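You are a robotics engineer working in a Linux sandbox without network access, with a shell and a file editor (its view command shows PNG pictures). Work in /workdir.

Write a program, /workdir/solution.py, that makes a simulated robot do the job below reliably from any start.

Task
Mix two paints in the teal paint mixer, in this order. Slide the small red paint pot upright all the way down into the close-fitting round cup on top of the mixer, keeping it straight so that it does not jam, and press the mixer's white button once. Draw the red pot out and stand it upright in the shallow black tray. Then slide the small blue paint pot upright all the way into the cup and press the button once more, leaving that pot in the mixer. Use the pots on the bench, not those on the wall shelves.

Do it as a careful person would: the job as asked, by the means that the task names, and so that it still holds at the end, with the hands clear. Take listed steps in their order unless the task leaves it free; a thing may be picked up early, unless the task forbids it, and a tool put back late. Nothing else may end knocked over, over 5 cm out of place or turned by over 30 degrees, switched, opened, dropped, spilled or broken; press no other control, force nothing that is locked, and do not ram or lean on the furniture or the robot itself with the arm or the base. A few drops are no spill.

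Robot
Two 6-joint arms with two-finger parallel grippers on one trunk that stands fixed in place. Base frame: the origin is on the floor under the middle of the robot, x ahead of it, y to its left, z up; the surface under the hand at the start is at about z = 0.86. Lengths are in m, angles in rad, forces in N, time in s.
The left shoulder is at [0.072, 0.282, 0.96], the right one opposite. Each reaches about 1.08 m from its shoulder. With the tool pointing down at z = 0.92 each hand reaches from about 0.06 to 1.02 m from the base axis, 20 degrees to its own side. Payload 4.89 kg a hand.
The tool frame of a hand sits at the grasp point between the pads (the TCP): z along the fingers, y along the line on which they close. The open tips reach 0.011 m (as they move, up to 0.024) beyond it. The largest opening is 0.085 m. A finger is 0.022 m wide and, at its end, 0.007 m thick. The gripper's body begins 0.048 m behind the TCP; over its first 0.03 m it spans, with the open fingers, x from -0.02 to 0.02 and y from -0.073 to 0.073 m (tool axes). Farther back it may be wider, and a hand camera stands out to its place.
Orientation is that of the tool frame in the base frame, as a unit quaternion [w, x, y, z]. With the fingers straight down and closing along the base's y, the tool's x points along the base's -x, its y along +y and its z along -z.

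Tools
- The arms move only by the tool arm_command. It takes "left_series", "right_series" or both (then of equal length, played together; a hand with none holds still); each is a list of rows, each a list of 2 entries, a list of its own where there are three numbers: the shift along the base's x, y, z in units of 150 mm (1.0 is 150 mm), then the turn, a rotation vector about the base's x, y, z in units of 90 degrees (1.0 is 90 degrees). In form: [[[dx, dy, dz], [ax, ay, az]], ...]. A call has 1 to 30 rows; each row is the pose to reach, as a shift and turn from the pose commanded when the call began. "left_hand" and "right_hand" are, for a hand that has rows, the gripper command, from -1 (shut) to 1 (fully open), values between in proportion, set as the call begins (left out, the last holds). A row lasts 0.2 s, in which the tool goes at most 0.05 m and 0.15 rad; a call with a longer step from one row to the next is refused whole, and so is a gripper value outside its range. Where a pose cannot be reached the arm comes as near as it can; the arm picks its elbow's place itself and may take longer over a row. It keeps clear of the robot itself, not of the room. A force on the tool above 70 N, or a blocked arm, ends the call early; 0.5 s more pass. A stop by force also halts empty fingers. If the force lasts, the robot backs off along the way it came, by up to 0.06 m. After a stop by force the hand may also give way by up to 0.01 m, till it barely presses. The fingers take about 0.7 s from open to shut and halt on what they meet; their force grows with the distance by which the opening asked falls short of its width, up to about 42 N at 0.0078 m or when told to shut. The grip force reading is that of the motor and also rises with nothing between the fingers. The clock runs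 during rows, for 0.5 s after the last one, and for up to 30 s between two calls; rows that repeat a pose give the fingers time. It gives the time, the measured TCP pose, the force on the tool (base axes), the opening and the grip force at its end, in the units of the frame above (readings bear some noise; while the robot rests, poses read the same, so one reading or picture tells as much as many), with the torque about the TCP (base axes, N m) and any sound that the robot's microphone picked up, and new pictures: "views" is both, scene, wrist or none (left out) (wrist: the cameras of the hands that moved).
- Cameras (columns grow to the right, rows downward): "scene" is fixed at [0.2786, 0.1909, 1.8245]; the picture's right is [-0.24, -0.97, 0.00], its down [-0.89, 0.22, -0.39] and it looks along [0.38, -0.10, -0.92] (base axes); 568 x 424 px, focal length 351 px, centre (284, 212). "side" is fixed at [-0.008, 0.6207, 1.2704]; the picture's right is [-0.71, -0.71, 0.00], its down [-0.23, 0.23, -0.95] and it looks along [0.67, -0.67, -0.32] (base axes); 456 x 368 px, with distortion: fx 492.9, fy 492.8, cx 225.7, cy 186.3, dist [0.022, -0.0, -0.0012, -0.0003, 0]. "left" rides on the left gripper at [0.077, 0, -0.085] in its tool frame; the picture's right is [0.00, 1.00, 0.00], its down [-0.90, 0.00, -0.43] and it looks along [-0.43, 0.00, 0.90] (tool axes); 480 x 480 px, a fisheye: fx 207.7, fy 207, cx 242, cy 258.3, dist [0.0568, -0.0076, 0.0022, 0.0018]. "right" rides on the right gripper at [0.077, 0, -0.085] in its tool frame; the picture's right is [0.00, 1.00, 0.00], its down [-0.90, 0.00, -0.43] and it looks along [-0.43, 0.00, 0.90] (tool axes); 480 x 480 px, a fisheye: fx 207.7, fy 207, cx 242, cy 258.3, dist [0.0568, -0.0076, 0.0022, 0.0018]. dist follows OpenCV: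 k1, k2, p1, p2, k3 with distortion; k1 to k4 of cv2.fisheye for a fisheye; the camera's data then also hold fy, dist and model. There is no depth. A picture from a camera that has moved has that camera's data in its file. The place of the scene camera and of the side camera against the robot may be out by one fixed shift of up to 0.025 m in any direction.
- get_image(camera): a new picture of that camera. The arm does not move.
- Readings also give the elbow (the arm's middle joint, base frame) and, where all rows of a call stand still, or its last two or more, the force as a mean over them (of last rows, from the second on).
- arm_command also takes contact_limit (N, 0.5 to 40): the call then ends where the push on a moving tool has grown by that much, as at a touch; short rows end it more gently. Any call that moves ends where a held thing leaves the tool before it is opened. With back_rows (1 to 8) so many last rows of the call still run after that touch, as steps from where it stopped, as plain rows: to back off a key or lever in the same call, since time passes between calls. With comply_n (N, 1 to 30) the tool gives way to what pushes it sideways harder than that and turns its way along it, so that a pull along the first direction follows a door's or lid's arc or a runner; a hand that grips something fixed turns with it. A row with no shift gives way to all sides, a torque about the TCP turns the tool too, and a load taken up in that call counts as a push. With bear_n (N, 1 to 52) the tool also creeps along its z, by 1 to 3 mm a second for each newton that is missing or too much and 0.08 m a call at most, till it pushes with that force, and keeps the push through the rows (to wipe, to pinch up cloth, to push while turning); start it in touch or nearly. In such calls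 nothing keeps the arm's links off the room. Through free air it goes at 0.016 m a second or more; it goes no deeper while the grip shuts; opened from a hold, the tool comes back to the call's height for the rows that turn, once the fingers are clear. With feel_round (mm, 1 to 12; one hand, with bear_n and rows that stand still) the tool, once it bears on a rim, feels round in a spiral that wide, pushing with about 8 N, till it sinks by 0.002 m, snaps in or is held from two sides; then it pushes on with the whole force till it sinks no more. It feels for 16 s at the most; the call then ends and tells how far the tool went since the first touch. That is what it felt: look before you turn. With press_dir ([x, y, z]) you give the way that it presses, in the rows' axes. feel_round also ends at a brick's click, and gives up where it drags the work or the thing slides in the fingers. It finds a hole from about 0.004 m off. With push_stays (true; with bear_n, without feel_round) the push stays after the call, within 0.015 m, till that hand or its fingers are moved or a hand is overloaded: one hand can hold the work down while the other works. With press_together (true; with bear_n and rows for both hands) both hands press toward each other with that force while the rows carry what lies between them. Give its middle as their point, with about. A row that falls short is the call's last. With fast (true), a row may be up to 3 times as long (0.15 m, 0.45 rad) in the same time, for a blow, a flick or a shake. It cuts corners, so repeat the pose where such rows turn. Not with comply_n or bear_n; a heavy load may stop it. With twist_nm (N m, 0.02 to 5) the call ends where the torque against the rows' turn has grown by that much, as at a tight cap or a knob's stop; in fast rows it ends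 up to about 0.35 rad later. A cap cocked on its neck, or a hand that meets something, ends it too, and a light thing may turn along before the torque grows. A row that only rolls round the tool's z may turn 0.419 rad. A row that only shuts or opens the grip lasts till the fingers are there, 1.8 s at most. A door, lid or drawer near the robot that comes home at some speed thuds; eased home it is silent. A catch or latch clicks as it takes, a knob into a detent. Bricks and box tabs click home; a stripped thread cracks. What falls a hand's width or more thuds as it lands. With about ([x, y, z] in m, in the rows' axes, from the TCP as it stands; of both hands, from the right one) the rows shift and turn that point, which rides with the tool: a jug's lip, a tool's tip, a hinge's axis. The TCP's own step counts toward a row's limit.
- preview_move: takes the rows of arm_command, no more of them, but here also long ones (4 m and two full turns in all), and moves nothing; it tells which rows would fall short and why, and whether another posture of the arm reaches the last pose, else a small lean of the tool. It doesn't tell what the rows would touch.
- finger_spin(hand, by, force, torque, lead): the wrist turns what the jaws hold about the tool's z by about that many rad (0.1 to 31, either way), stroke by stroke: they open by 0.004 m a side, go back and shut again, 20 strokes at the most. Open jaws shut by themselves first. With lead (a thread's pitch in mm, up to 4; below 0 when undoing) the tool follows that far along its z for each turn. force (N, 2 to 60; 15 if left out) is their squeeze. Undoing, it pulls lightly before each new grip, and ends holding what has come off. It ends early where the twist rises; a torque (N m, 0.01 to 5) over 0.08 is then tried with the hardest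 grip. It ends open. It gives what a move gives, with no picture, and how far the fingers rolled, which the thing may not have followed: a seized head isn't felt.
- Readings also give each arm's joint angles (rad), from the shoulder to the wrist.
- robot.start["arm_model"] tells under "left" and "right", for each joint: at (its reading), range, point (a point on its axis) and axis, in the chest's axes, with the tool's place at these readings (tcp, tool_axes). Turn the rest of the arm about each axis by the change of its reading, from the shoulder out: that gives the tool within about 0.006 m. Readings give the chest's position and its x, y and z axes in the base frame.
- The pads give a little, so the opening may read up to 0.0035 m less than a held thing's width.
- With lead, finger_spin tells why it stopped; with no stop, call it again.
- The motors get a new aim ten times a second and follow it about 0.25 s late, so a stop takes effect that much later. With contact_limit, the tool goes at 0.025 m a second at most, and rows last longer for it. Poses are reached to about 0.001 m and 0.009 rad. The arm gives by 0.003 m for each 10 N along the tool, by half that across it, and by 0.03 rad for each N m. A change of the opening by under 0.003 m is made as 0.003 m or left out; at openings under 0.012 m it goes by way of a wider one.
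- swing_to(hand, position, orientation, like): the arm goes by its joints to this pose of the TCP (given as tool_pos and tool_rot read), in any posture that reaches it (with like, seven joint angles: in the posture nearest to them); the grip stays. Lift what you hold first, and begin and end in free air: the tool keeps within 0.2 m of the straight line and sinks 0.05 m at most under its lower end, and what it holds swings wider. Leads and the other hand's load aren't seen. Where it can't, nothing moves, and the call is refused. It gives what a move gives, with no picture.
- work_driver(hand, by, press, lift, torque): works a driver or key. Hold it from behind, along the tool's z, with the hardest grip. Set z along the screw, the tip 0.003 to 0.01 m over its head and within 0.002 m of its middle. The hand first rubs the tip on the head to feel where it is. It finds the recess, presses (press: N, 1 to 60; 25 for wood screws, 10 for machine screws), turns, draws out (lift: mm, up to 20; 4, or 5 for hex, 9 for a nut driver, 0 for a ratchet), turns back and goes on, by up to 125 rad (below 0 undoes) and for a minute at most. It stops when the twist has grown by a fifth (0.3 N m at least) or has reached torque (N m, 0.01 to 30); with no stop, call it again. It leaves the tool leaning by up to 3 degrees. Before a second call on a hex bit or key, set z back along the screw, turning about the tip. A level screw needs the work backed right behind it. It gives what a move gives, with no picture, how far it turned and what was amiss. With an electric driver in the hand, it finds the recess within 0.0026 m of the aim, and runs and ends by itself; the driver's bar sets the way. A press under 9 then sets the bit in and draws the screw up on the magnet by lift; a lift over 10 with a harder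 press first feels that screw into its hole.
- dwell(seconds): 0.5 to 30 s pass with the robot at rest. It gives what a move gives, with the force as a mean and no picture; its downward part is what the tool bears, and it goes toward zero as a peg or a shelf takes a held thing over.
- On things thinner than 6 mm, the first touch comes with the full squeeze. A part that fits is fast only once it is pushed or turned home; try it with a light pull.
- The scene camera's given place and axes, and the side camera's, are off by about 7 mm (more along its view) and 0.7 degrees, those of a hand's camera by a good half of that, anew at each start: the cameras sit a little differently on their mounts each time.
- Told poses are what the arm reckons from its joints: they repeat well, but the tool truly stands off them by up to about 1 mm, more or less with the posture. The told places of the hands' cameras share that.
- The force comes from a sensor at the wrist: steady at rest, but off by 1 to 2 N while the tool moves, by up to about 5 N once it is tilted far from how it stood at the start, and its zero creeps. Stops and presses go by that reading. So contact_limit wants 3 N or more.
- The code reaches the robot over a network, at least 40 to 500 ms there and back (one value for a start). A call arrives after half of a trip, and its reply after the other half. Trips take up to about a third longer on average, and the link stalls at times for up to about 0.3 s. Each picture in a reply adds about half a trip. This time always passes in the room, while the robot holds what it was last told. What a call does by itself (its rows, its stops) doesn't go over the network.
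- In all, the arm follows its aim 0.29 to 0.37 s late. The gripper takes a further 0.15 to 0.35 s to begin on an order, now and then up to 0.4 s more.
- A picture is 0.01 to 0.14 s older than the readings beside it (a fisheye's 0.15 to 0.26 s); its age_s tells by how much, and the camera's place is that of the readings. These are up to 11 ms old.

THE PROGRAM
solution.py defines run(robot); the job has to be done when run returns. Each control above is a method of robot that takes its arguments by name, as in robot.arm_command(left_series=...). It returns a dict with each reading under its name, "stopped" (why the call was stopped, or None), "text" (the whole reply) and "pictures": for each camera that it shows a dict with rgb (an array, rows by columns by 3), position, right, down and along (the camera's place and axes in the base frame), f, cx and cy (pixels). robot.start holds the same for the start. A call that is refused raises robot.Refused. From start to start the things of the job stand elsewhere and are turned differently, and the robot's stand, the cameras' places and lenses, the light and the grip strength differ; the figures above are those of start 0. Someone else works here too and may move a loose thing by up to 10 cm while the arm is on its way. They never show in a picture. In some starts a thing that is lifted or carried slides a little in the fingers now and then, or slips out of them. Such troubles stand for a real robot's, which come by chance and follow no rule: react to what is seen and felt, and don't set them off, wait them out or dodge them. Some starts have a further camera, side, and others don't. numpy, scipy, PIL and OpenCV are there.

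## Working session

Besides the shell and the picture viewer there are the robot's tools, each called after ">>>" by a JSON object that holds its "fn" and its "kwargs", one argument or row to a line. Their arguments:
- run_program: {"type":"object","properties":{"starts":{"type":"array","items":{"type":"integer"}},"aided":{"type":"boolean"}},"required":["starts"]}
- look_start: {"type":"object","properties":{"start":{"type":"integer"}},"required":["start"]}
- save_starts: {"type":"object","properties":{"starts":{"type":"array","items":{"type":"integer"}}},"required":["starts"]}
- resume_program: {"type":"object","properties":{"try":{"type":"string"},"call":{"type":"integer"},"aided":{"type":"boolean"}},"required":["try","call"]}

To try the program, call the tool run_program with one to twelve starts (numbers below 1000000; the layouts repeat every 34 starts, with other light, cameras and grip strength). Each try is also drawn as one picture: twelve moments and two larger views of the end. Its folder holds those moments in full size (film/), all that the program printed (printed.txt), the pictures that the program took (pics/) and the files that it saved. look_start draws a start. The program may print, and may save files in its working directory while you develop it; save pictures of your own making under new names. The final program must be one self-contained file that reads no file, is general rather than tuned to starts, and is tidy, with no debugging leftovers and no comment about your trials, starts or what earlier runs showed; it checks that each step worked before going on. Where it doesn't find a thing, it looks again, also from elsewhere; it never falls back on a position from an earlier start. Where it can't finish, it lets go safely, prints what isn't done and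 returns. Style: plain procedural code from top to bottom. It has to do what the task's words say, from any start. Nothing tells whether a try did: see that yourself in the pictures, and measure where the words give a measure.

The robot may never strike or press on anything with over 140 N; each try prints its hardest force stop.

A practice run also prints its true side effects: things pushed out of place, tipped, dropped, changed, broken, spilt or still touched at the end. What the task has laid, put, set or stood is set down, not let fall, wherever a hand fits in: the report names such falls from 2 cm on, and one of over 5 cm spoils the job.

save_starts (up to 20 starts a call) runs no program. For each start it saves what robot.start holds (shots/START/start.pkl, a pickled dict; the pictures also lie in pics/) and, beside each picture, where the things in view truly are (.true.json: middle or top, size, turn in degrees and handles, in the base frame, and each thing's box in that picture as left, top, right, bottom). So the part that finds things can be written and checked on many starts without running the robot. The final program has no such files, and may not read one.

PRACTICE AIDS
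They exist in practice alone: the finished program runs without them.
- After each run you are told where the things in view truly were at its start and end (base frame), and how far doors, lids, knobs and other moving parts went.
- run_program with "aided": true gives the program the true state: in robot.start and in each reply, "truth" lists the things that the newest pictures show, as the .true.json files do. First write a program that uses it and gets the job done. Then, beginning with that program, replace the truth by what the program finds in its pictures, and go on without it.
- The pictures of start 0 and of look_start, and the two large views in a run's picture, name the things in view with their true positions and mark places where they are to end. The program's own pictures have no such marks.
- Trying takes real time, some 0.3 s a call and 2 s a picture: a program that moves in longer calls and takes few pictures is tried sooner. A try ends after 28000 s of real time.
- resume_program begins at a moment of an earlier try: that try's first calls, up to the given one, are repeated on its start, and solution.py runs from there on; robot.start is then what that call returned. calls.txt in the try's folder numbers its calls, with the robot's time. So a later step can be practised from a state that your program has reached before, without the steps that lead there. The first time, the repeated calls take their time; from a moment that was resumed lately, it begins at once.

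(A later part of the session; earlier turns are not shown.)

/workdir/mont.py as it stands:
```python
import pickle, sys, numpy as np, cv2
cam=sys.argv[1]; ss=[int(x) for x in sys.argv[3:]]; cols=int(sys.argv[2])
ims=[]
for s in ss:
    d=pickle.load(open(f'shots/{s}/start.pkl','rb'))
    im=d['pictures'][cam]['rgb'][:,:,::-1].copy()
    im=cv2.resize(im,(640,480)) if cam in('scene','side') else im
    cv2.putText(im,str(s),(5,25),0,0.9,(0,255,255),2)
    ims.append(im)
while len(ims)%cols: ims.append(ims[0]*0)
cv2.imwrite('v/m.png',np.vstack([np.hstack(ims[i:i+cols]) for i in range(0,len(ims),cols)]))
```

View /workdir/v/m.png

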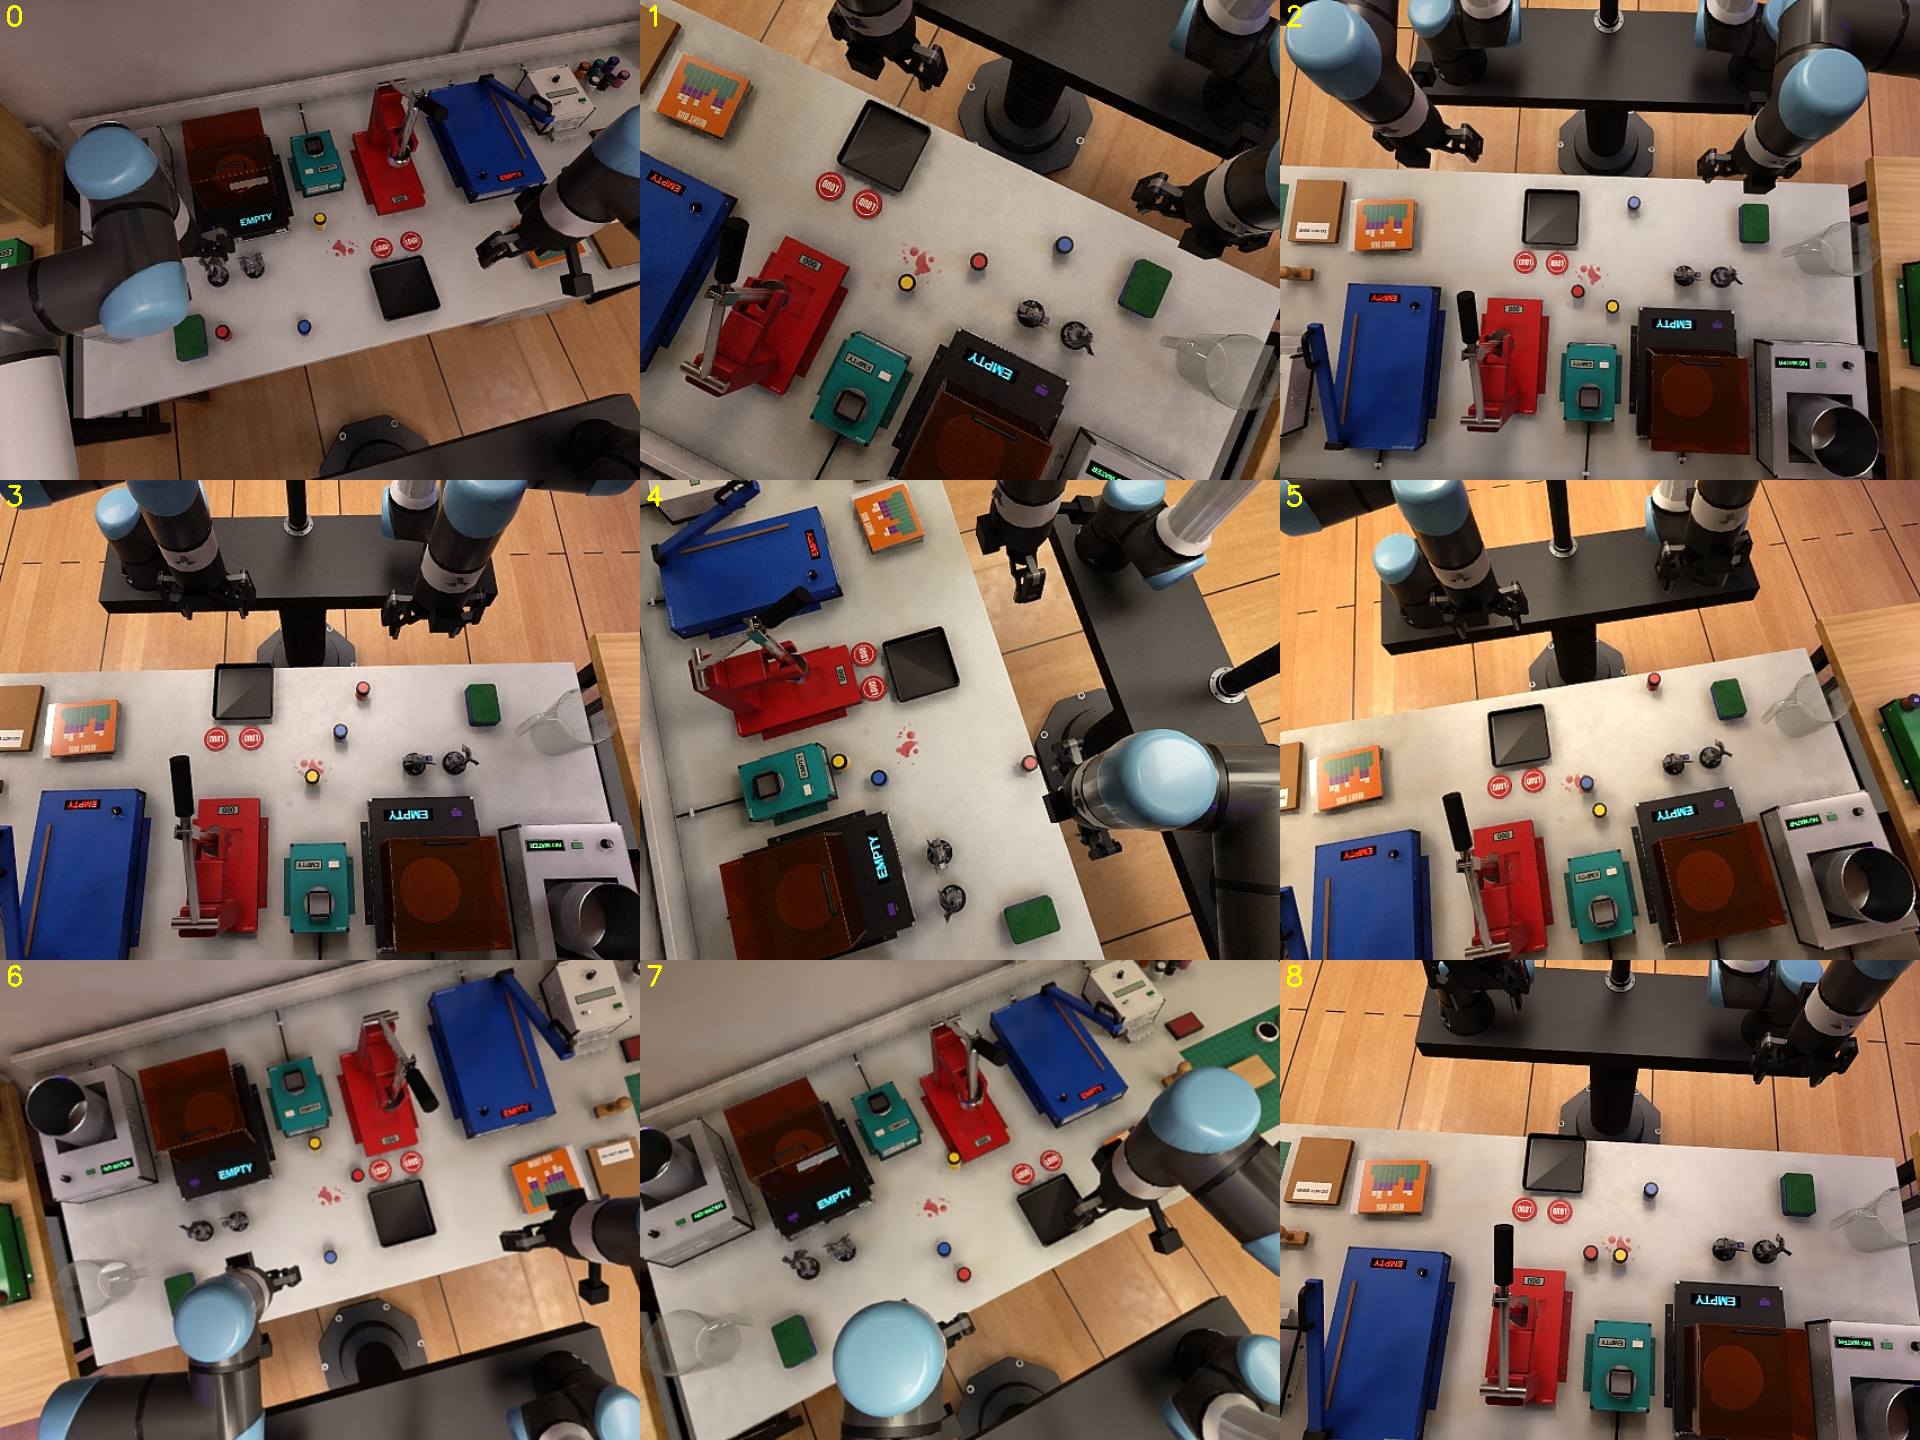

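```bash
cd /workdir; python3 mont.py scene 3 9 10 11 12 13 14 15 16 17; cp v/m.png v/m1.png; python3 mont.py scene 3 18 19 20 21 22 23 24 25 26; cp v/m.png v/m2.png;  python3 mont.py side 3 0 1 2 3 4 5; cp v/m.png v/m3.png
```

```text
(no output)
```

View /workdir/v/m1.png

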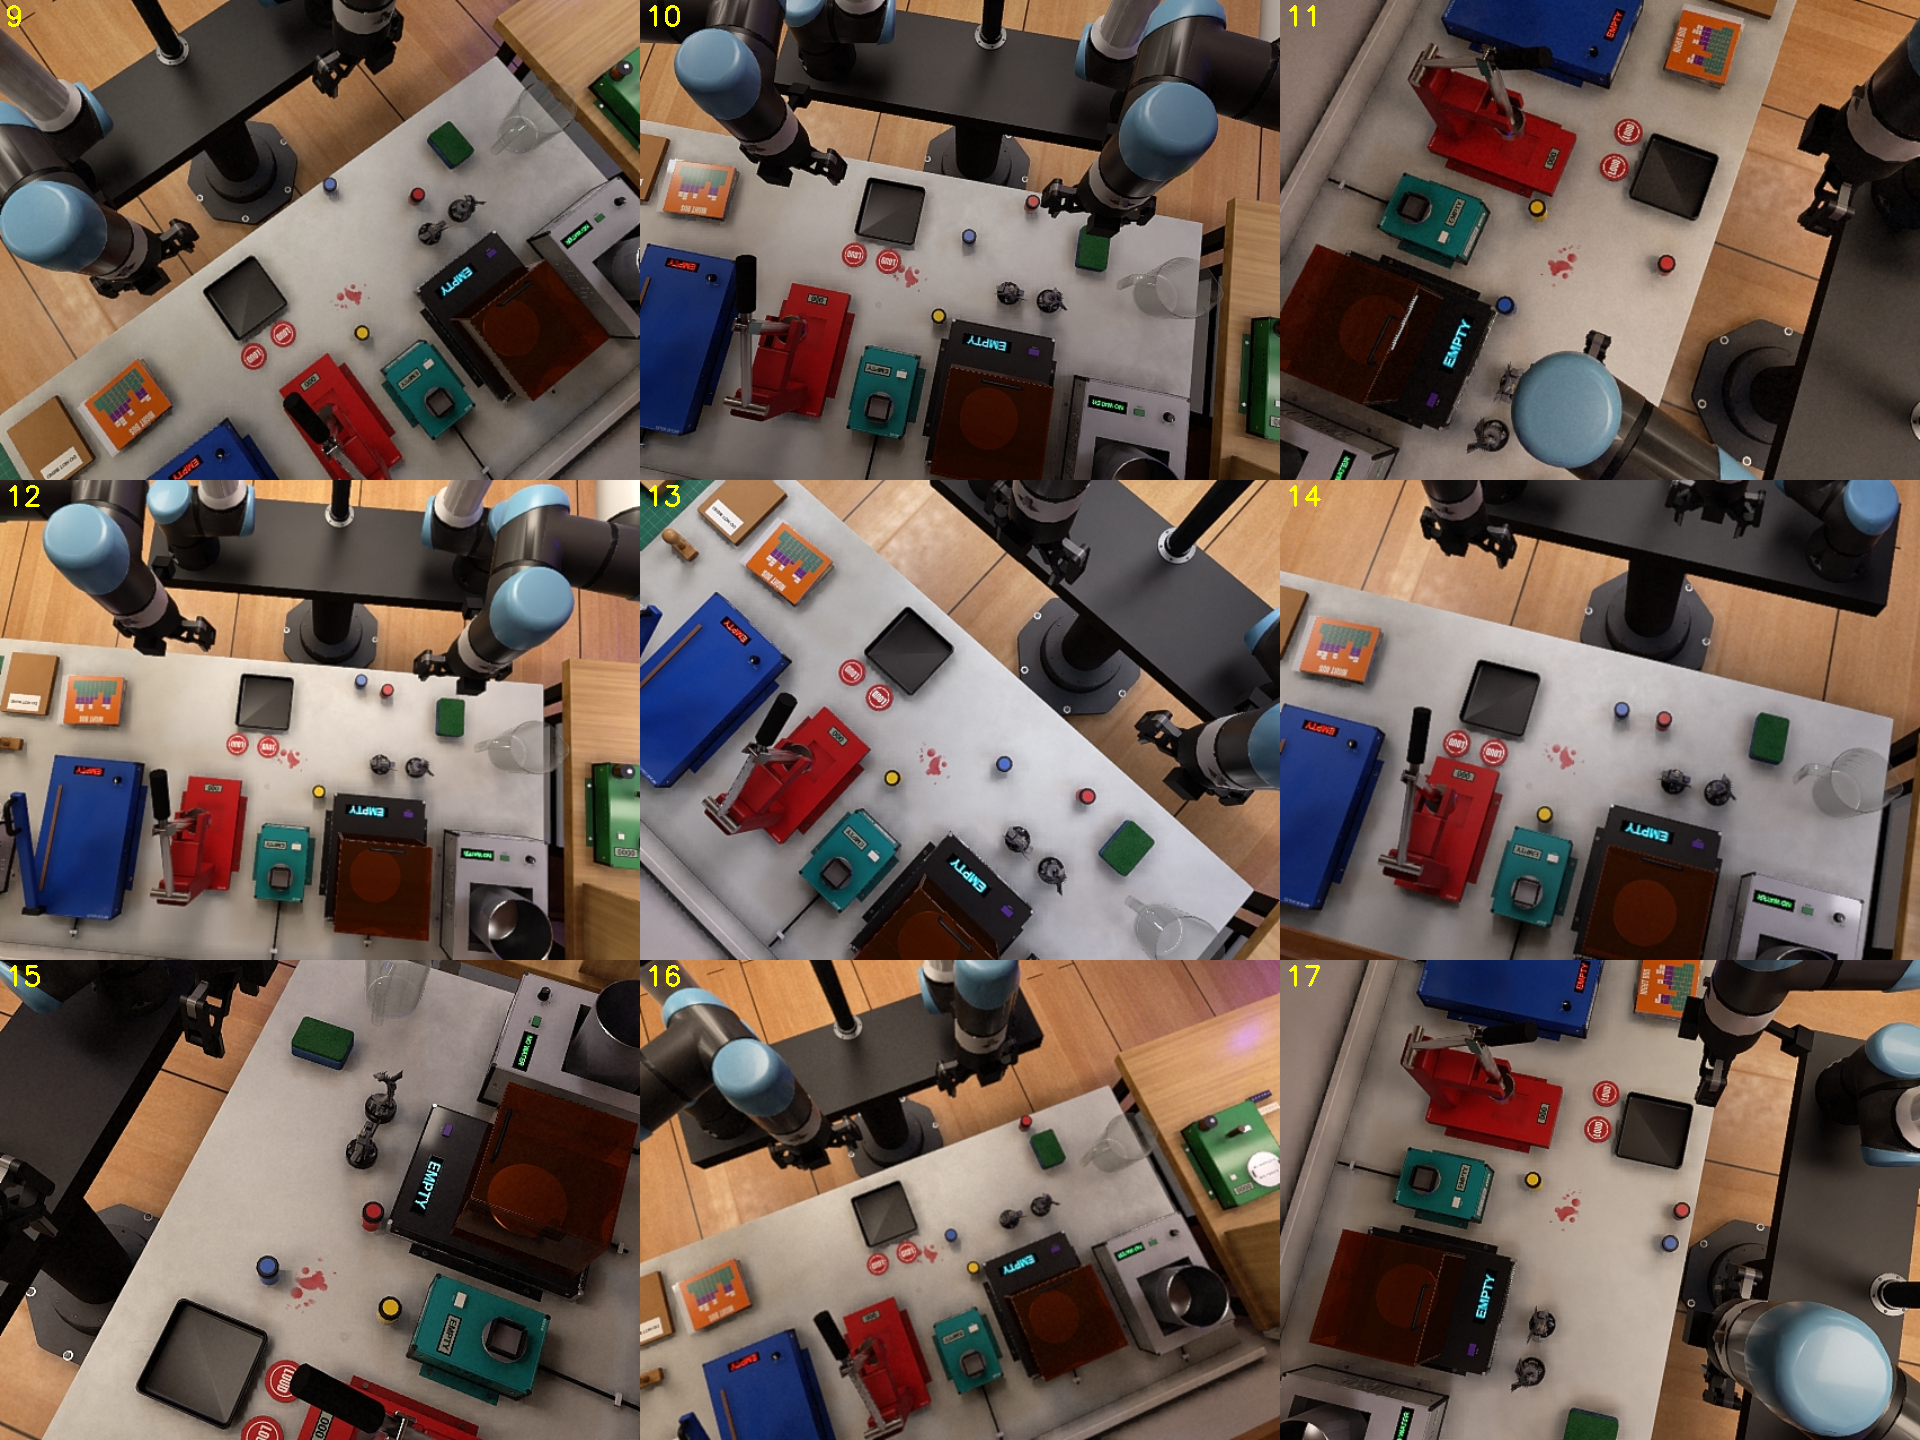

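View /workdir/v/m2.png

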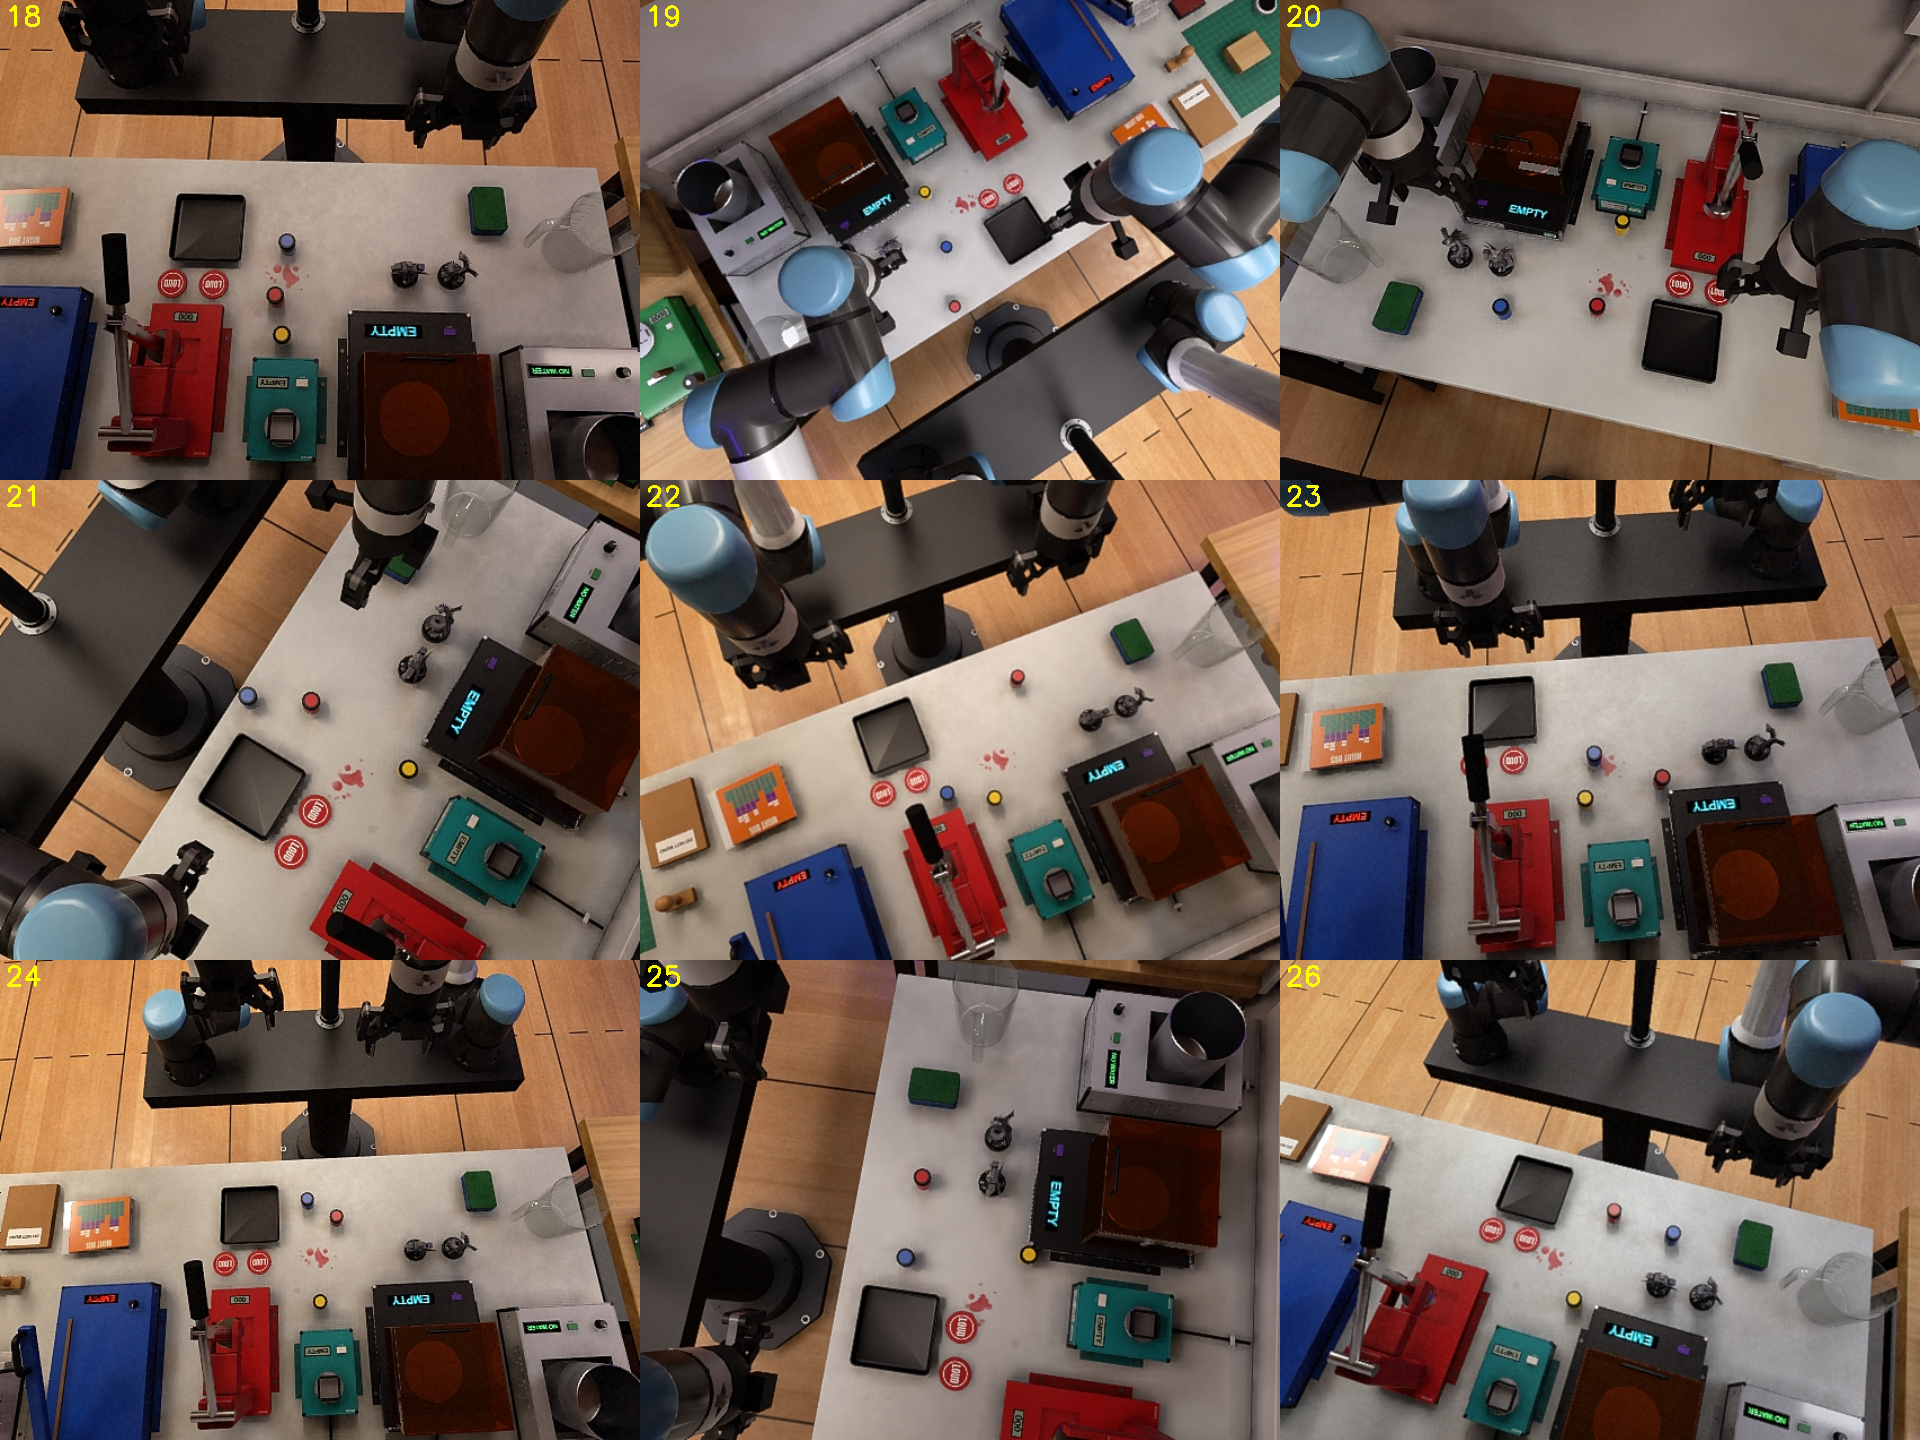

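View /workdir/v/m3.png

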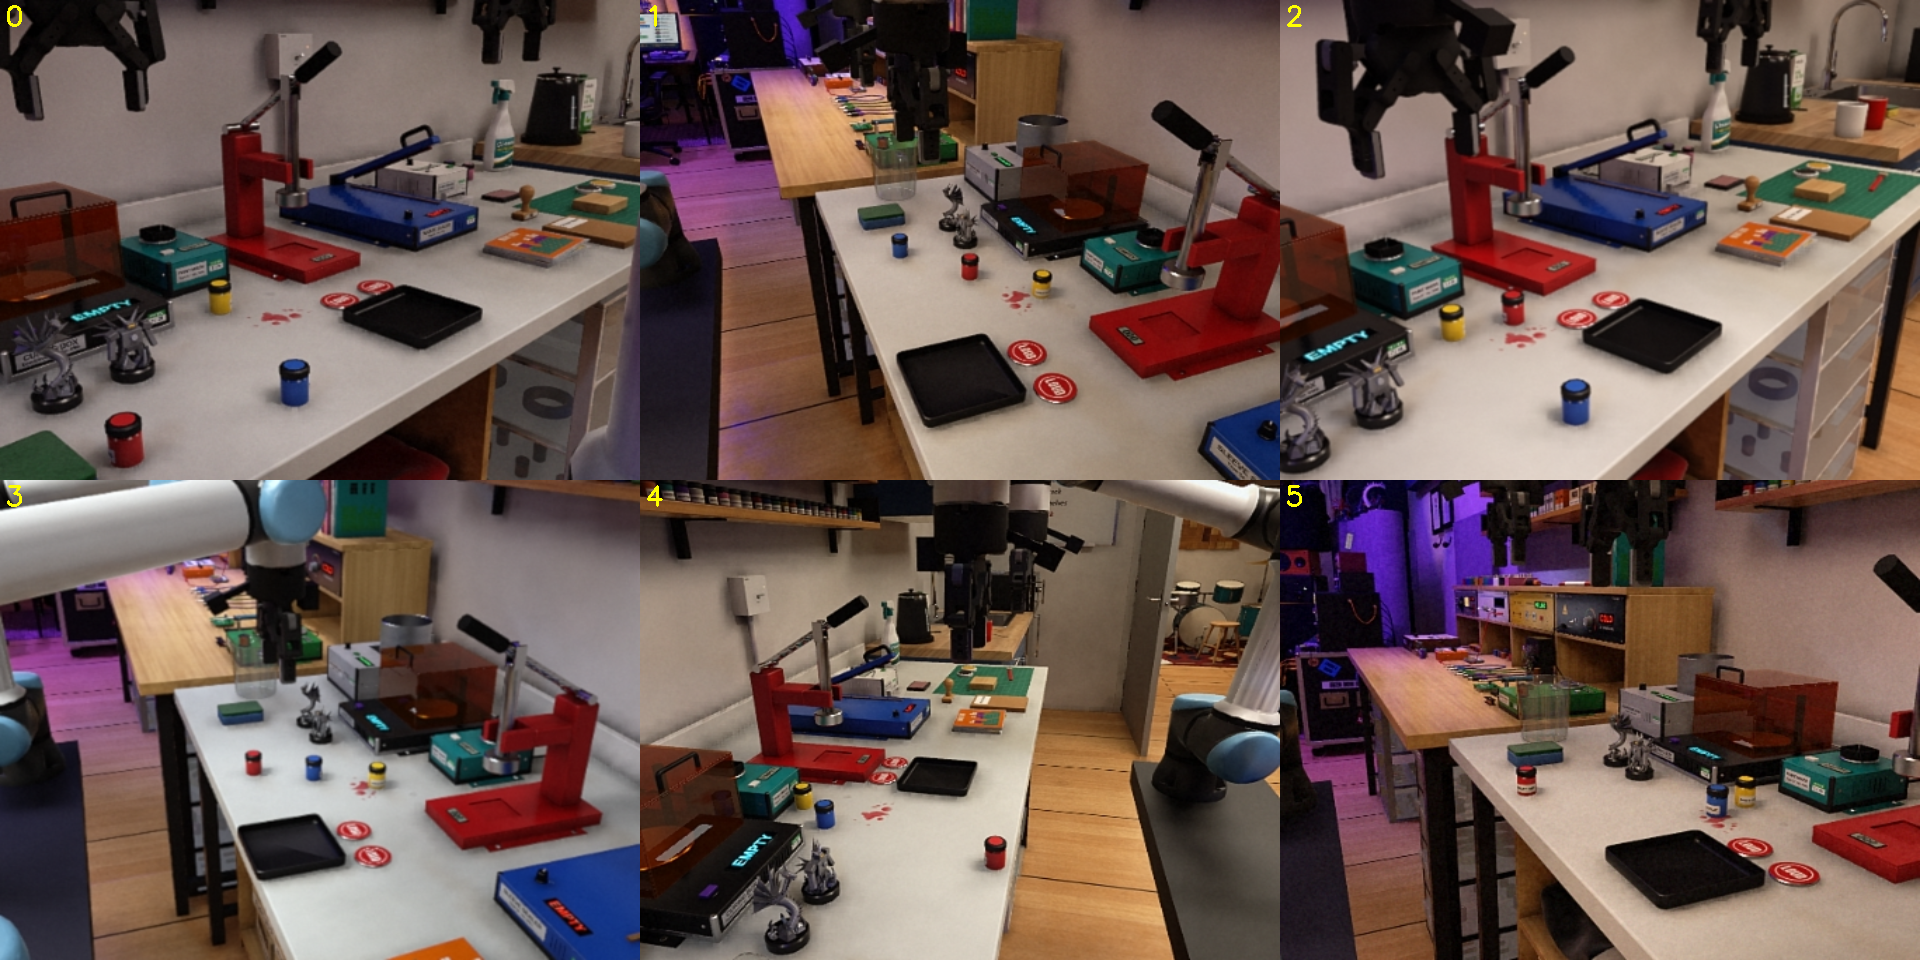

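```bash
cd /workdir; cat > kin.py <<'E'
import numpy as np, pickle
from scipy.spatial.transform import Rotation as Rot
d=pickle.load(open('/workdir/shots/0/start.pkl','rb'))
M=d['arm_model']; CH=np.array(d['chest position'])
def fk(q,side='left',pts=False):
    m=M[side]; R=np.eye(3); t=np.zeros(3); P=[];A=[]
    for i in range(7):
        a=np.array(m['axis'][i],float); p=np.array(m['point'][i])
        P.append(R@p+t+CH); A.append(R@a)
        if np.linalg.norm(a)<.5: continue
        r=Rot.from_rotvec(a/np.linalg.norm(a)*(q[i]-m['at'][i])).as_matrix()
        t=t+R@(p-r@p); R=R@r
    pos=R@np.array(m['tcp'])+t+CH; Rt=R@np.array(m['tool_axes']).T
    return (pos,Rt,np.array(P),np.array(A)) if pts else (pos,Rt)
def tool(pitch,head):
    th,h=np.radians(pitch),np.radians(head)
    z=np.array([np.sin(th)*np.cos(h),np.sin(th)*np.sin(h),-np.cos(th)])
    x=np.array([np.cos(th)*np.cos(h),np.cos(th)*np.sin(h),np.sin(th)])
    return np.column_stack([x,np.cross(z,x),z])
def ik(pos,Rt,q0,side='left'):
    q=np.array(q0,float)
    for it in range(100):
        p,R,P,A=fk(q,side,True)
        e=np.r_[pos-p,Rot.from_matrix(Rt@R.T).as_rotvec()*.3]
        if np.linalg.norm(e)<1e-5: break
        J=np.vstack([np.cross(A,p-P).T,A.T*.3])
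        dq=J.T@np.linalg.solve(J@J.T+1e-4*np.eye(6),e)
        q+=dq*min(1,.3/np.abs(dq).max()); q[3]=max(q[3],.02)
    return q,np.linalg.norm(e)
if __name__=='__main__':
    np.set_printoptions(precision=3,suppress=True)
    print(fk(d['left_joint angles']))
    for cup in [(0.985,-0.06),(0.985,-0.01),(0.985,0.04),(0.935,-0.06),(0.885,0.04)]:
        print(cup)
        for th in (35,40,45,50,55,60):
            for h in (5,0,-5,-10):
                p=np.array([cup[0],cup[1],0.99])
                q,e=ik(p,tool(th,h),[0.3,1,0,.8,2,1.57,3])
                if e<1e-3:
                    P=fk(q,pts=True)[2]
                    print(th,h,q,'w1',P[4]-[cup[0],cup[1],0],'el',P[3])
E
python3 kin.py
```

```text
(array([0.56 , 0.328, 1.202]), array([[-1.   ,  0.002, -0.   ],
       [ 0.002,  1.   ,  0.002],
       [ 0.   ,  0.002, -1.   ]]))
(0.985, -0.06)
45 -5 [0.401 1.333 0.    0.157 2.25  1.791 3.367] w1 [-0.188  0.16   1.092] el [0.438 0.253 1.06 ]
45 -10 [0.384 1.276 0.    0.275 2.325 1.719 3.291] w1 [-0.187  0.174  1.091] el [0.434 0.261 1.084]
50 0 [0.423 1.321 0.    0.232 2.38  1.891 3.423] w1 [-0.195  0.144  1.072] el [0.433 0.245 1.065]
50 -5 [0.406 1.266 0.    0.348 2.461 1.813 3.351] w1 [-0.195  0.159  1.071] el [0.43  0.254 1.088]
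50 -10 [0.388 1.231 0.    0.421 2.514 1.734 3.28 ] w1 [-0.195  0.174  1.07 ] el [0.428 0.262 1.102]
55 5 [0.447 1.364 0.    0.198 2.449 2.001 3.469] w1 [-0.2    0.124  1.051] el [0.432 0.234 1.047]
55 0 [0.43  1.292 0.    0.349 2.556 1.919 3.398] w1 [-0.201  0.141  1.05 ] el [0.429 0.244 1.077]
55 -5 [0.411 1.248 0.    0.441 2.624 1.834 3.331] w1 [-0.201  0.157  1.048] el [0.427 0.253 1.095]
55 -10 [0.391 1.218 0.    0.506 2.672 1.748 3.267] w1 [-0.201  0.174  1.048] el [0.426 0.262 1.107]
60 5 [0.454 1.354 0.    0.277 2.609 2.033 3.433] w1 [-0.203  0.12   1.028] el [0.43  0.232 1.052]
60 0 [0.435 1.292 0.    0.408 2.703 1.944 3.37 ] w1 [-0.205  0.138  1.027] el [0.428 0.242 1.077]
60 -5 [0.415 1.251 0.    0.494 2.769 1.853 3.31 ] w1 [-0.205  0.155  1.026] el [0.426 0.251 1.094]
60 -10 [0.394 1.221 0.    0.557 2.815 1.76  3.253] w1 [-0.205  0.173  1.025] el [0.426 0.26  1.106]
(0.985, -0.01)
35 -5 [0.338 1.318 0.    0.085 1.998 1.713 3.348] w1 [-0.174  0.159  1.132] el [0.446 0.277 1.066]
35 -10 [0.324 1.258 0.    0.21  2.073 1.656 3.264] w1 [-0.174  0.171  1.131] el [0.441 0.285 1.091]
40 5 [0.372 1.29  0.    0.184 2.12  1.859 3.503] w1 [-0.183  0.134  1.115] el [0.438 0.265 1.078]
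40 0 [0.357 1.232 0.    0.309 2.206 1.797 3.42 ] w1 [-0.185  0.146  1.114] el [0.433 0.273 1.102]
40 -5 [0.342 1.196 0.    0.383 2.261 1.734 3.339] w1 [-0.186  0.159  1.112] el [0.43  0.281 1.116]
40 -10 [0.327 1.171 0.    0.434 2.298 1.668 3.259] w1 [-0.185  0.172  1.112] el [0.429 0.288 1.125]
45 5 [0.379 1.221 0.    0.379 2.329 1.895 3.484] w1 [-0.193  0.131  1.095] el [0.428 0.266 1.106]
45 0 [0.364 1.183 0.    0.459 2.394 1.825 3.404] w1 [-0.194  0.145  1.093] el [0.425 0.274 1.121]
45 -5 [0.347 1.155 0.    0.518 2.441 1.753 3.327] w1 [-0.195  0.159  1.092] el [0.423 0.281 1.132]
45 -10 [0.33  1.135 0.    0.561 2.475 1.68  3.252] w1 [-0.195  0.173  1.091] el [0.422 0.289 1.14 ]
50 5 [0.387 1.197 0.    0.483 2.494 1.928 3.46 ] w1 [-0.2    0.127  1.073] el [0.424 0.264 1.115]
50 0 [0.37  1.164 0.    0.553 2.555 1.851 3.386] w1 [-0.202  0.143  1.071] el [0.421 0.273 1.128]
50 -5 [0.351 1.138 0.    0.607 2.601 1.772 3.314] w1 [-0.203  0.158  1.07 ] el [0.42  0.281 1.138]
50 -10 [0.332 1.119 0.    0.648 2.633 1.691 3.243] w1 [-0.202  0.173  1.069] el [0.419 0.289 1.146]
55 5 [0.394 1.194 0.    0.547 2.643 1.96  3.432] w1 [-0.206  0.124  1.05 ] el [0.422 0.262 1.117]
55 0 [0.375 1.162 0.    0.615 2.703 1.876 3.364] w1 [-0.208  0.14   1.049] el [0.42  0.271 1.129]
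55 -5 [0.355 1.137 0.    0.668 2.748 1.79  3.298] w1 [-0.208  0.157  1.048] el [0.419 0.279 1.139]
55 -10 [0.335 1.117 0.    0.709 2.78  1.702 3.234] w1 [-0.208  0.173  1.047] el [0.419 0.288 1.146]
60 5 [0.4   1.205 0.    0.584 2.781 1.988 3.401] w1 [-0.21   0.12   1.027] el [0.423 0.259 1.112]
60 0 [0.38  1.173 0.    0.653 2.84  1.898 3.339] w1 [-0.212  0.137  1.026] el [0.421 0.268 1.125]
60 -5 [0.359 1.147 0.    0.707 2.885 1.805 3.28 ] w1 [-0.212  0.155  1.025] el [0.42  0.277 1.135]
60 -10 [0.337 1.127 0.    0.749 2.917 1.711 3.223] w1 [-0.212  0.173  1.025] el [0.42  0.287 1.142]
(0.985, 0.04)
35 5 [0.31  1.18  0.    0.361 2.114 1.794 3.472] w1 [-0.18   0.134  1.134] el [0.432 0.294 1.122]
35 0 [0.296 1.149 0.    0.425 2.164 1.739 3.387] w1 [-0.181  0.146  1.133] el [0.429 0.3   1.134]
35 -5 [0.283 1.127 0.    0.472 2.201 1.682 3.302] w1 [-0.182  0.157  1.132] el [0.427 0.306 1.143]
35 -10 [0.269 1.111 0.    0.505 2.225 1.625 3.219] w1 [-0.182  0.168  1.131] el [0.425 0.312 1.149]
40 5 [0.317 1.129 0.    0.513 2.298 1.826 3.458] w1 [-0.191  0.132  1.114] el [0.423 0.294 1.142]
40 0 [0.302 1.104 0.    0.566 2.345 1.763 3.376] w1 [-0.192  0.144  1.113] el [0.42  0.301 1.151]
40 -5 [0.287 1.085 0.    0.606 2.379 1.698 3.295] w1 [-0.193  0.157  1.112] el [0.419 0.307 1.159]
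40 -10 [0.271 1.07  0.    0.636 2.402 1.632 3.215] w1 [-0.193  0.17   1.111] el [0.417 0.314 1.164]
45 5 [0.324 1.104 0.    0.614 2.46  1.858 3.441] w1 [-0.2    0.129  1.094] el [0.418 0.293 1.151]
45 0 [0.308 1.081 0.    0.664 2.506 1.787 3.363] w1 [-0.202  0.143  1.092] el [0.415 0.3   1.16 ]
45 -5 [0.29  1.063 0.    0.702 2.54  1.714 3.286] w1 [-0.203  0.157  1.091] el [0.414 0.307 1.167]
45 -10 [0.272 1.049 0.    0.731 2.563 1.64  3.211] w1 [-0.203  0.171  1.091] el [0.413 0.314 1.172]
50 5 [0.331 1.096 0.    0.687 2.611 1.887 3.42 ] w1 [-0.207  0.126  1.072] el [0.415 0.291 1.154]
50 0 [0.313 1.073 0.    0.735 2.656 1.809 3.347] w1 [-0.209  0.141  1.071] el [0.413 0.298 1.163]
50 -5 [0.294 1.055 0.    0.773 2.691 1.729 3.275] w1 [-0.21   0.156  1.07 ] el [0.412 0.306 1.17 ]
50 -10 [0.274 1.041 0.    0.802 2.714 1.647 3.206] w1 [-0.21   0.172  1.069] el [0.411 0.314 1.175]
55 5 [0.338 1.101 0.    0.736 2.752 1.915 3.395] w1 [-0.213  0.123  1.05 ] el [0.415 0.288 1.153]
55 0 [0.318 1.078 0.    0.785 2.799 1.83  3.328] w1 [-0.215  0.139  1.048] el [0.414 0.296 1.161]
55 -5 [0.297 1.059 0.    0.824 2.833 1.742 3.263] w1 [-0.216  0.156  1.048] el [0.412 0.305 1.168]
55 -10 [0.276 1.045 0.    0.854 2.857 1.654 3.2  ] w1 [-0.216  0.172  1.047] el [0.412 0.313 1.173]
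60 5 [0.344 1.116 0.    0.767 2.887 1.941 3.367] w1 [-0.217  0.119  1.027] el [0.417 0.285 1.147]
60 0 [0.322 1.092 0.    0.818 2.934 1.849 3.307] w1 [-0.219  0.137  1.026] el [0.416 0.294 1.156]
60 -5 [0.3   1.073 0.    0.858 2.968 1.755 3.249] w1 [-0.22   0.155  1.025] el [0.415 0.303 1.163]
60 -10 [0.277 1.058 0.    0.889 2.992 1.66  3.193] w1 [-0.22   0.172  1.025] el [0.414 0.312 1.169]
(0.935, -0.06)
35 5 [0.437 1.223 0.    0.268 2.035 1.862 3.584] w1 [-0.162  0.139  1.136] el [0.419 0.245 1.105]
35 0 [0.425 1.177 0.    0.365 2.11  1.809 3.497] w1 [-0.163  0.15   1.135] el [0.415 0.252 1.123]
35 -5 [0.412 1.145 0.    0.432 2.163 1.755 3.411] w1 [-0.164  0.162  1.133] el [0.412 0.259 1.136]
35 -10 [0.398 1.122 0.    0.481 2.202 1.698 3.326] w1 [-0.164  0.173  1.132] el [0.41  0.265 1.144]
40 5 [0.447 1.161 0.    0.442 2.228 1.904 3.567] w1 [-0.173  0.136  1.117] el [0.409 0.245 1.13 ]
40 0 [0.433 1.127 0.    0.514 2.292 1.844 3.482] w1 [-0.175  0.149  1.115] el [0.406 0.253 1.142]
40 -5 [0.418 1.101 0.    0.569 2.342 1.781 3.399] w1 [-0.175  0.161  1.113] el [0.404 0.26  1.152]
40 -10 [0.403 1.081 0.    0.612 2.378 1.717 3.318] w1 [-0.175  0.174  1.112] el [0.402 0.267 1.16 ]
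45 5 [0.456 1.134 0.    0.55  2.391 1.945 3.545] w1 [-0.183  0.132  1.096] el [0.403 0.244 1.14 ]
45 0 [0.441 1.104 0.    0.614 2.453 1.877 3.464] w1 [-0.184  0.146  1.094] el [0.4   0.252 1.152]
45 -5 [0.424 1.08  0.    0.666 2.502 1.807 3.384] w1 [-0.185  0.161  1.093] el [0.399 0.259 1.161]
45 -10 [0.407 1.06  0.    0.707 2.539 1.734 3.307] w1 [-0.184  0.175  1.091] el [0.398 0.267 1.168]
50 5 [0.465 1.125 0.    0.623 2.54  1.984 3.519] w1 [-0.19   0.129  1.074] el [0.4   0.242 1.143]
50 0 [0.448 1.096 0.    0.685 2.603 1.909 3.441] w1 [-0.192  0.144  1.072] el [0.398 0.25  1.154]
50 -5 [0.43  1.073 0.    0.736 2.651 1.831 3.367] w1 [-0.192  0.159  1.071] el [0.397 0.258 1.163]
50 -10 [0.411 1.054 0.    0.776 2.689 1.751 3.295] w1 [-0.192  0.175  1.07 ] el [0.396 0.266 1.17 ]
55 5 [0.473 1.13  0.    0.672 2.682 2.021 3.487] w1 [-0.196  0.125  1.052] el [0.399 0.239 1.141]
55 0 [0.455 1.101 0.    0.734 2.744 1.939 3.415] w1 [-0.198  0.141  1.05 ] el [0.397 0.247 1.152]
55 -5 [0.435 1.077 0.    0.785 2.793 1.854 3.347] w1 [-0.198  0.158  1.049] el [0.397 0.256 1.161]
55 -10 [0.415 1.058 0.    0.827 2.831 1.767 3.281] w1 [-0.198  0.174  1.048] el [0.396 0.264 1.169]
60 5 [0.481 1.147 0.    0.699 2.816 2.055 3.45 ] w1 [-0.2    0.12   1.029] el [0.4   0.235 1.135]
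60 0 [0.461 1.117 0.    0.764 2.879 1.966 3.385] w1 [-0.202  0.138  1.027] el [0.399 0.244 1.146]
60 -5 [0.44  1.092 0.    0.817 2.928 1.875 3.324] w1 [-0.202  0.155  1.026] el [0.398 0.253 1.156]
60 -10 [0.418 1.072 0.    0.86  2.966 1.781 3.265] w1 [-0.202  0.173  1.025] el [0.398 0.262 1.163]
(0.885, 0.04)
35 5 [0.349 0.845 0.    1.003 2.414 1.815 3.506] w1 [-0.174  0.136  1.135] el [0.357 0.305 1.242]
35 0 [0.334 0.832 0.    1.032 2.448 1.76  3.419] w1 [-0.176  0.147  1.133] el [0.355 0.31  1.246]
35 -5 [0.319 0.821 0.    1.056 2.474 1.703 3.333] w1 [-0.177  0.159  1.132] el [0.353 0.316 1.25 ]
35 -10 [0.304 0.812 0.    1.074 2.493 1.645 3.247] w1 [-0.177  0.17   1.131] el [0.352 0.321 1.253]
40 5 [0.358 0.837 0.    1.07  2.556 1.851 3.492] w1 [-0.185  0.133  1.115] el [0.353 0.303 1.245]
40 0 [0.342 0.824 0.    1.1   2.593 1.788 3.407] w1 [-0.187  0.146  1.113] el [0.352 0.309 1.249]
40 -5 [0.324 0.812 0.    1.125 2.621 1.722 3.325] w1 [-0.188  0.159  1.112] el [0.35  0.315 1.253]
40 -10 [0.307 0.802 0.    1.145 2.641 1.655 3.243] w1 [-0.188  0.171  1.111] el [0.349 0.321 1.256]
45 5 [0.367 0.839 0.    1.125 2.695 1.886 3.474] w1 [-0.194  0.13   1.094] el [0.353 0.3   1.244]
45 0 [0.349 0.824 0.    1.157 2.735 1.815 3.393] w1 [-0.196  0.144  1.093] el [0.351 0.307 1.249]
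45 -5 [0.329 0.812 0.    1.183 2.765 1.741 3.314] w1 [-0.197  0.158  1.092] el [0.35  0.314 1.253]
45 -10 [0.309 0.801 0.    1.204 2.786 1.666 3.237] w1 [-0.198  0.172  1.091] el [0.349 0.321 1.256]
50 5 [0.375 0.848 0.    1.168 2.833 1.92  3.452] w1 [-0.202  0.127  1.073] el [0.354 0.297 1.241]
50 0 [0.355 0.833 0.    1.201 2.874 1.84  3.376] w1 [-0.204  0.142  1.071] el [0.352 0.304 1.246]
50 -5 [0.334 0.82  0.    1.229 2.906 1.759 3.302] w1 [-0.205  0.158  1.07 ] el [0.351 0.312 1.25 ]
50 -10 [0.312 0.809 0.    1.251 2.928 1.676 3.23 ] w1 [-0.205  0.173  1.069] el [0.351 0.319 1.254]
55 5 [0.383 0.865 0.    1.199 2.969 1.951 3.425] w1 [-0.207  0.124  1.05 ] el [0.357 0.293 1.236]
55 0 [0.362 0.849 0.    1.234 3.011 1.865 3.355] w1 [-0.209  0.14   1.049] el [0.356 0.301 1.241]
55 -5 [0.338 0.835 0.    1.264 3.044 1.776 3.288] w1 [-0.211  0.156  1.048] el [0.355 0.309 1.245]
55 -10 [0.315 0.824 0.    1.287 3.066 1.685 3.222] w1 [-0.211  0.173  1.047] el [0.354 0.317 1.249]
60 5 [0.39  0.889 0.    1.219 3.102 1.98  3.395] w1 [-0.211  0.12   1.027] el [0.363 0.288 1.228]
60 0 [0.367 0.872 0.    1.256 3.145 1.887 3.331] w1 [-0.213  0.137  1.026] el [0.361 0.297 1.233]
60 -5 [0.343 0.858 0.    1.287 3.178 1.791 3.271] w1 [-0.214  0.155  1.025] el [0.361 0.306 1.238]
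60 -10 [0.317 0.846 0.    1.312 3.201 1.694 3.213] w1 [-0.215  0.173  1.025] el [0.36  0.314 1.242]
```

```bash
cd /workdir; cat > base.py <<'E'
import numpy as np, cv2, pickle
from scipy.spatial.transform import Rotation as Rot
np.set_printoptions(precision=4,suppress=True)
S={}
def tool(pitch,head):
    th,h=np.radians(pitch),np.radians(head)
    z=np.array([np.sin(th)*np.cos(h),np.sin(th)*np.sin(h),-np.cos(th)])
    x=np.array([np.cos(th)*np.cos(h),np.cos(th)*np.sin(h),np.sin(th)])
    return np.column_stack([x,np.cross(z,x),z])
def quat(R):
    q=Rot.from_matrix(R).as_quat(); return [float(q[3]),float(q[0]),float(q[1]),float(q[2])]
def pose(side='left'):
    r=S['r']; q=r[side+'_tool_rot']
    return np.array(r[side+'_tool_pos']),Rot.from_quat([q[1],q[2],q[3],q[0]]).as_matrix()
def note(r,tag=''):
    S['r']=r
    print(tag,'t',r['time_s'],r['left_tool_pos'],'F',r['left_contact_force'],'T',r['left_wrist_torque'],'gap',r['left_finger_gap'],r['left_grip_force'],'q',r['left_joint angles'],'stop',r['stopped'],[l for l in r['text'].split('\n') if 'sound' in l.lower() or 'heard' in l.lower()])
    return r
def move(robot,p,R=None,side='left',step=0.035,hand=None,tag='',**kw):
    p0,R0=pose(side); R=R0 if R is None else R
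    d=np.array(p)-p0; w=Rot.from_matrix(R@R0.T).as_rotvec()
    n=int(max(1,np.ceil(np.linalg.norm(d)/step),np.ceil(np.linalg.norm(w)/0.11)))
    rows=[[list(d*k/n/0.15),list(w*k/n/(np.pi/2))] for k in range(1,n+1)]
    a={side+'_series':rows}
    if hand is not None: a[side+'_hand']=hand
    return note(robot.arm_command(**a,**kw),tag)
def grip(robot,v,n=6):
    return note(robot.arm_command(left_series=[[[0,0,0],[0,0,0]]]*n,left_hand=v),'grip')
PICS=[]
def snap(robot,cam='left'):
    r=robot.get_image(camera=cam); p=r['pictures'][cam]
    PICS.append(dict(p,cam=cam,pos=S['r']['left_tool_pos'],rot=S['r']['left_tool_rot'],truth=r.get('truth')))
    pickle.dump(PICS,open('pics.pkl','wb'))
    return r
E
cat base.py > solution.py; cat >> solution.py <<'E'
def run(robot):
    S['r']=robot.start
    T=robot.start['truth']
    print(type(T)); 
    th=T if isinstance(T,list) else T['things']
    print(th)
    cup=np.array([0.935,0.04,0.926]); red=np.array([0.51,0.353,0.86])
    move(robot,[0.35,-0.5,1.25],side='right')
    R=tool(48,-4)
    print(note(robot.swing_to(hand='left',position=[0.62,0.08,1.15],orientation=quat(R),like=[0.5,0.3,0,1.7,2.9,2.0,-2.8]))['text'])
    snap(robot); snap(robot,'scene'); snap(robot,'side')
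    move(robot,cup+[-0.1,0,0.16],R); snap(robot)
    move(robot,cup+[0,0,0.12],R); snap(robot)
    move(robot,cup+[0,0,0.07],R); snap(robot); snap(robot,'scene'); snap(robot,'side')
    move(robot,cup+[-0.05,0,0.07],R); snap(robot)
    move(robot,cup+[-0.05,0,0.16],R)
    move(robot,[0.62,0.08,1.1],R)
    R2=tool(48,30)
    move(robot,red+[0,0,0.2],R2); snap(robot)
    move(robot,red+[0,0,0.1],R2,hand=0.4); snap(robot)
    move(robot,red+[-0.007,-0.004,0.042],R2,contact_limit=8); snap(robot)
    grip(robot,-1); snap(robot); snap(robot,'side')
    move(robot,red+[0,0,0.15],R2); snap(robot); snap(robot,'side')
    print(S['r']['text'])
E
```

```text
(no output)
```

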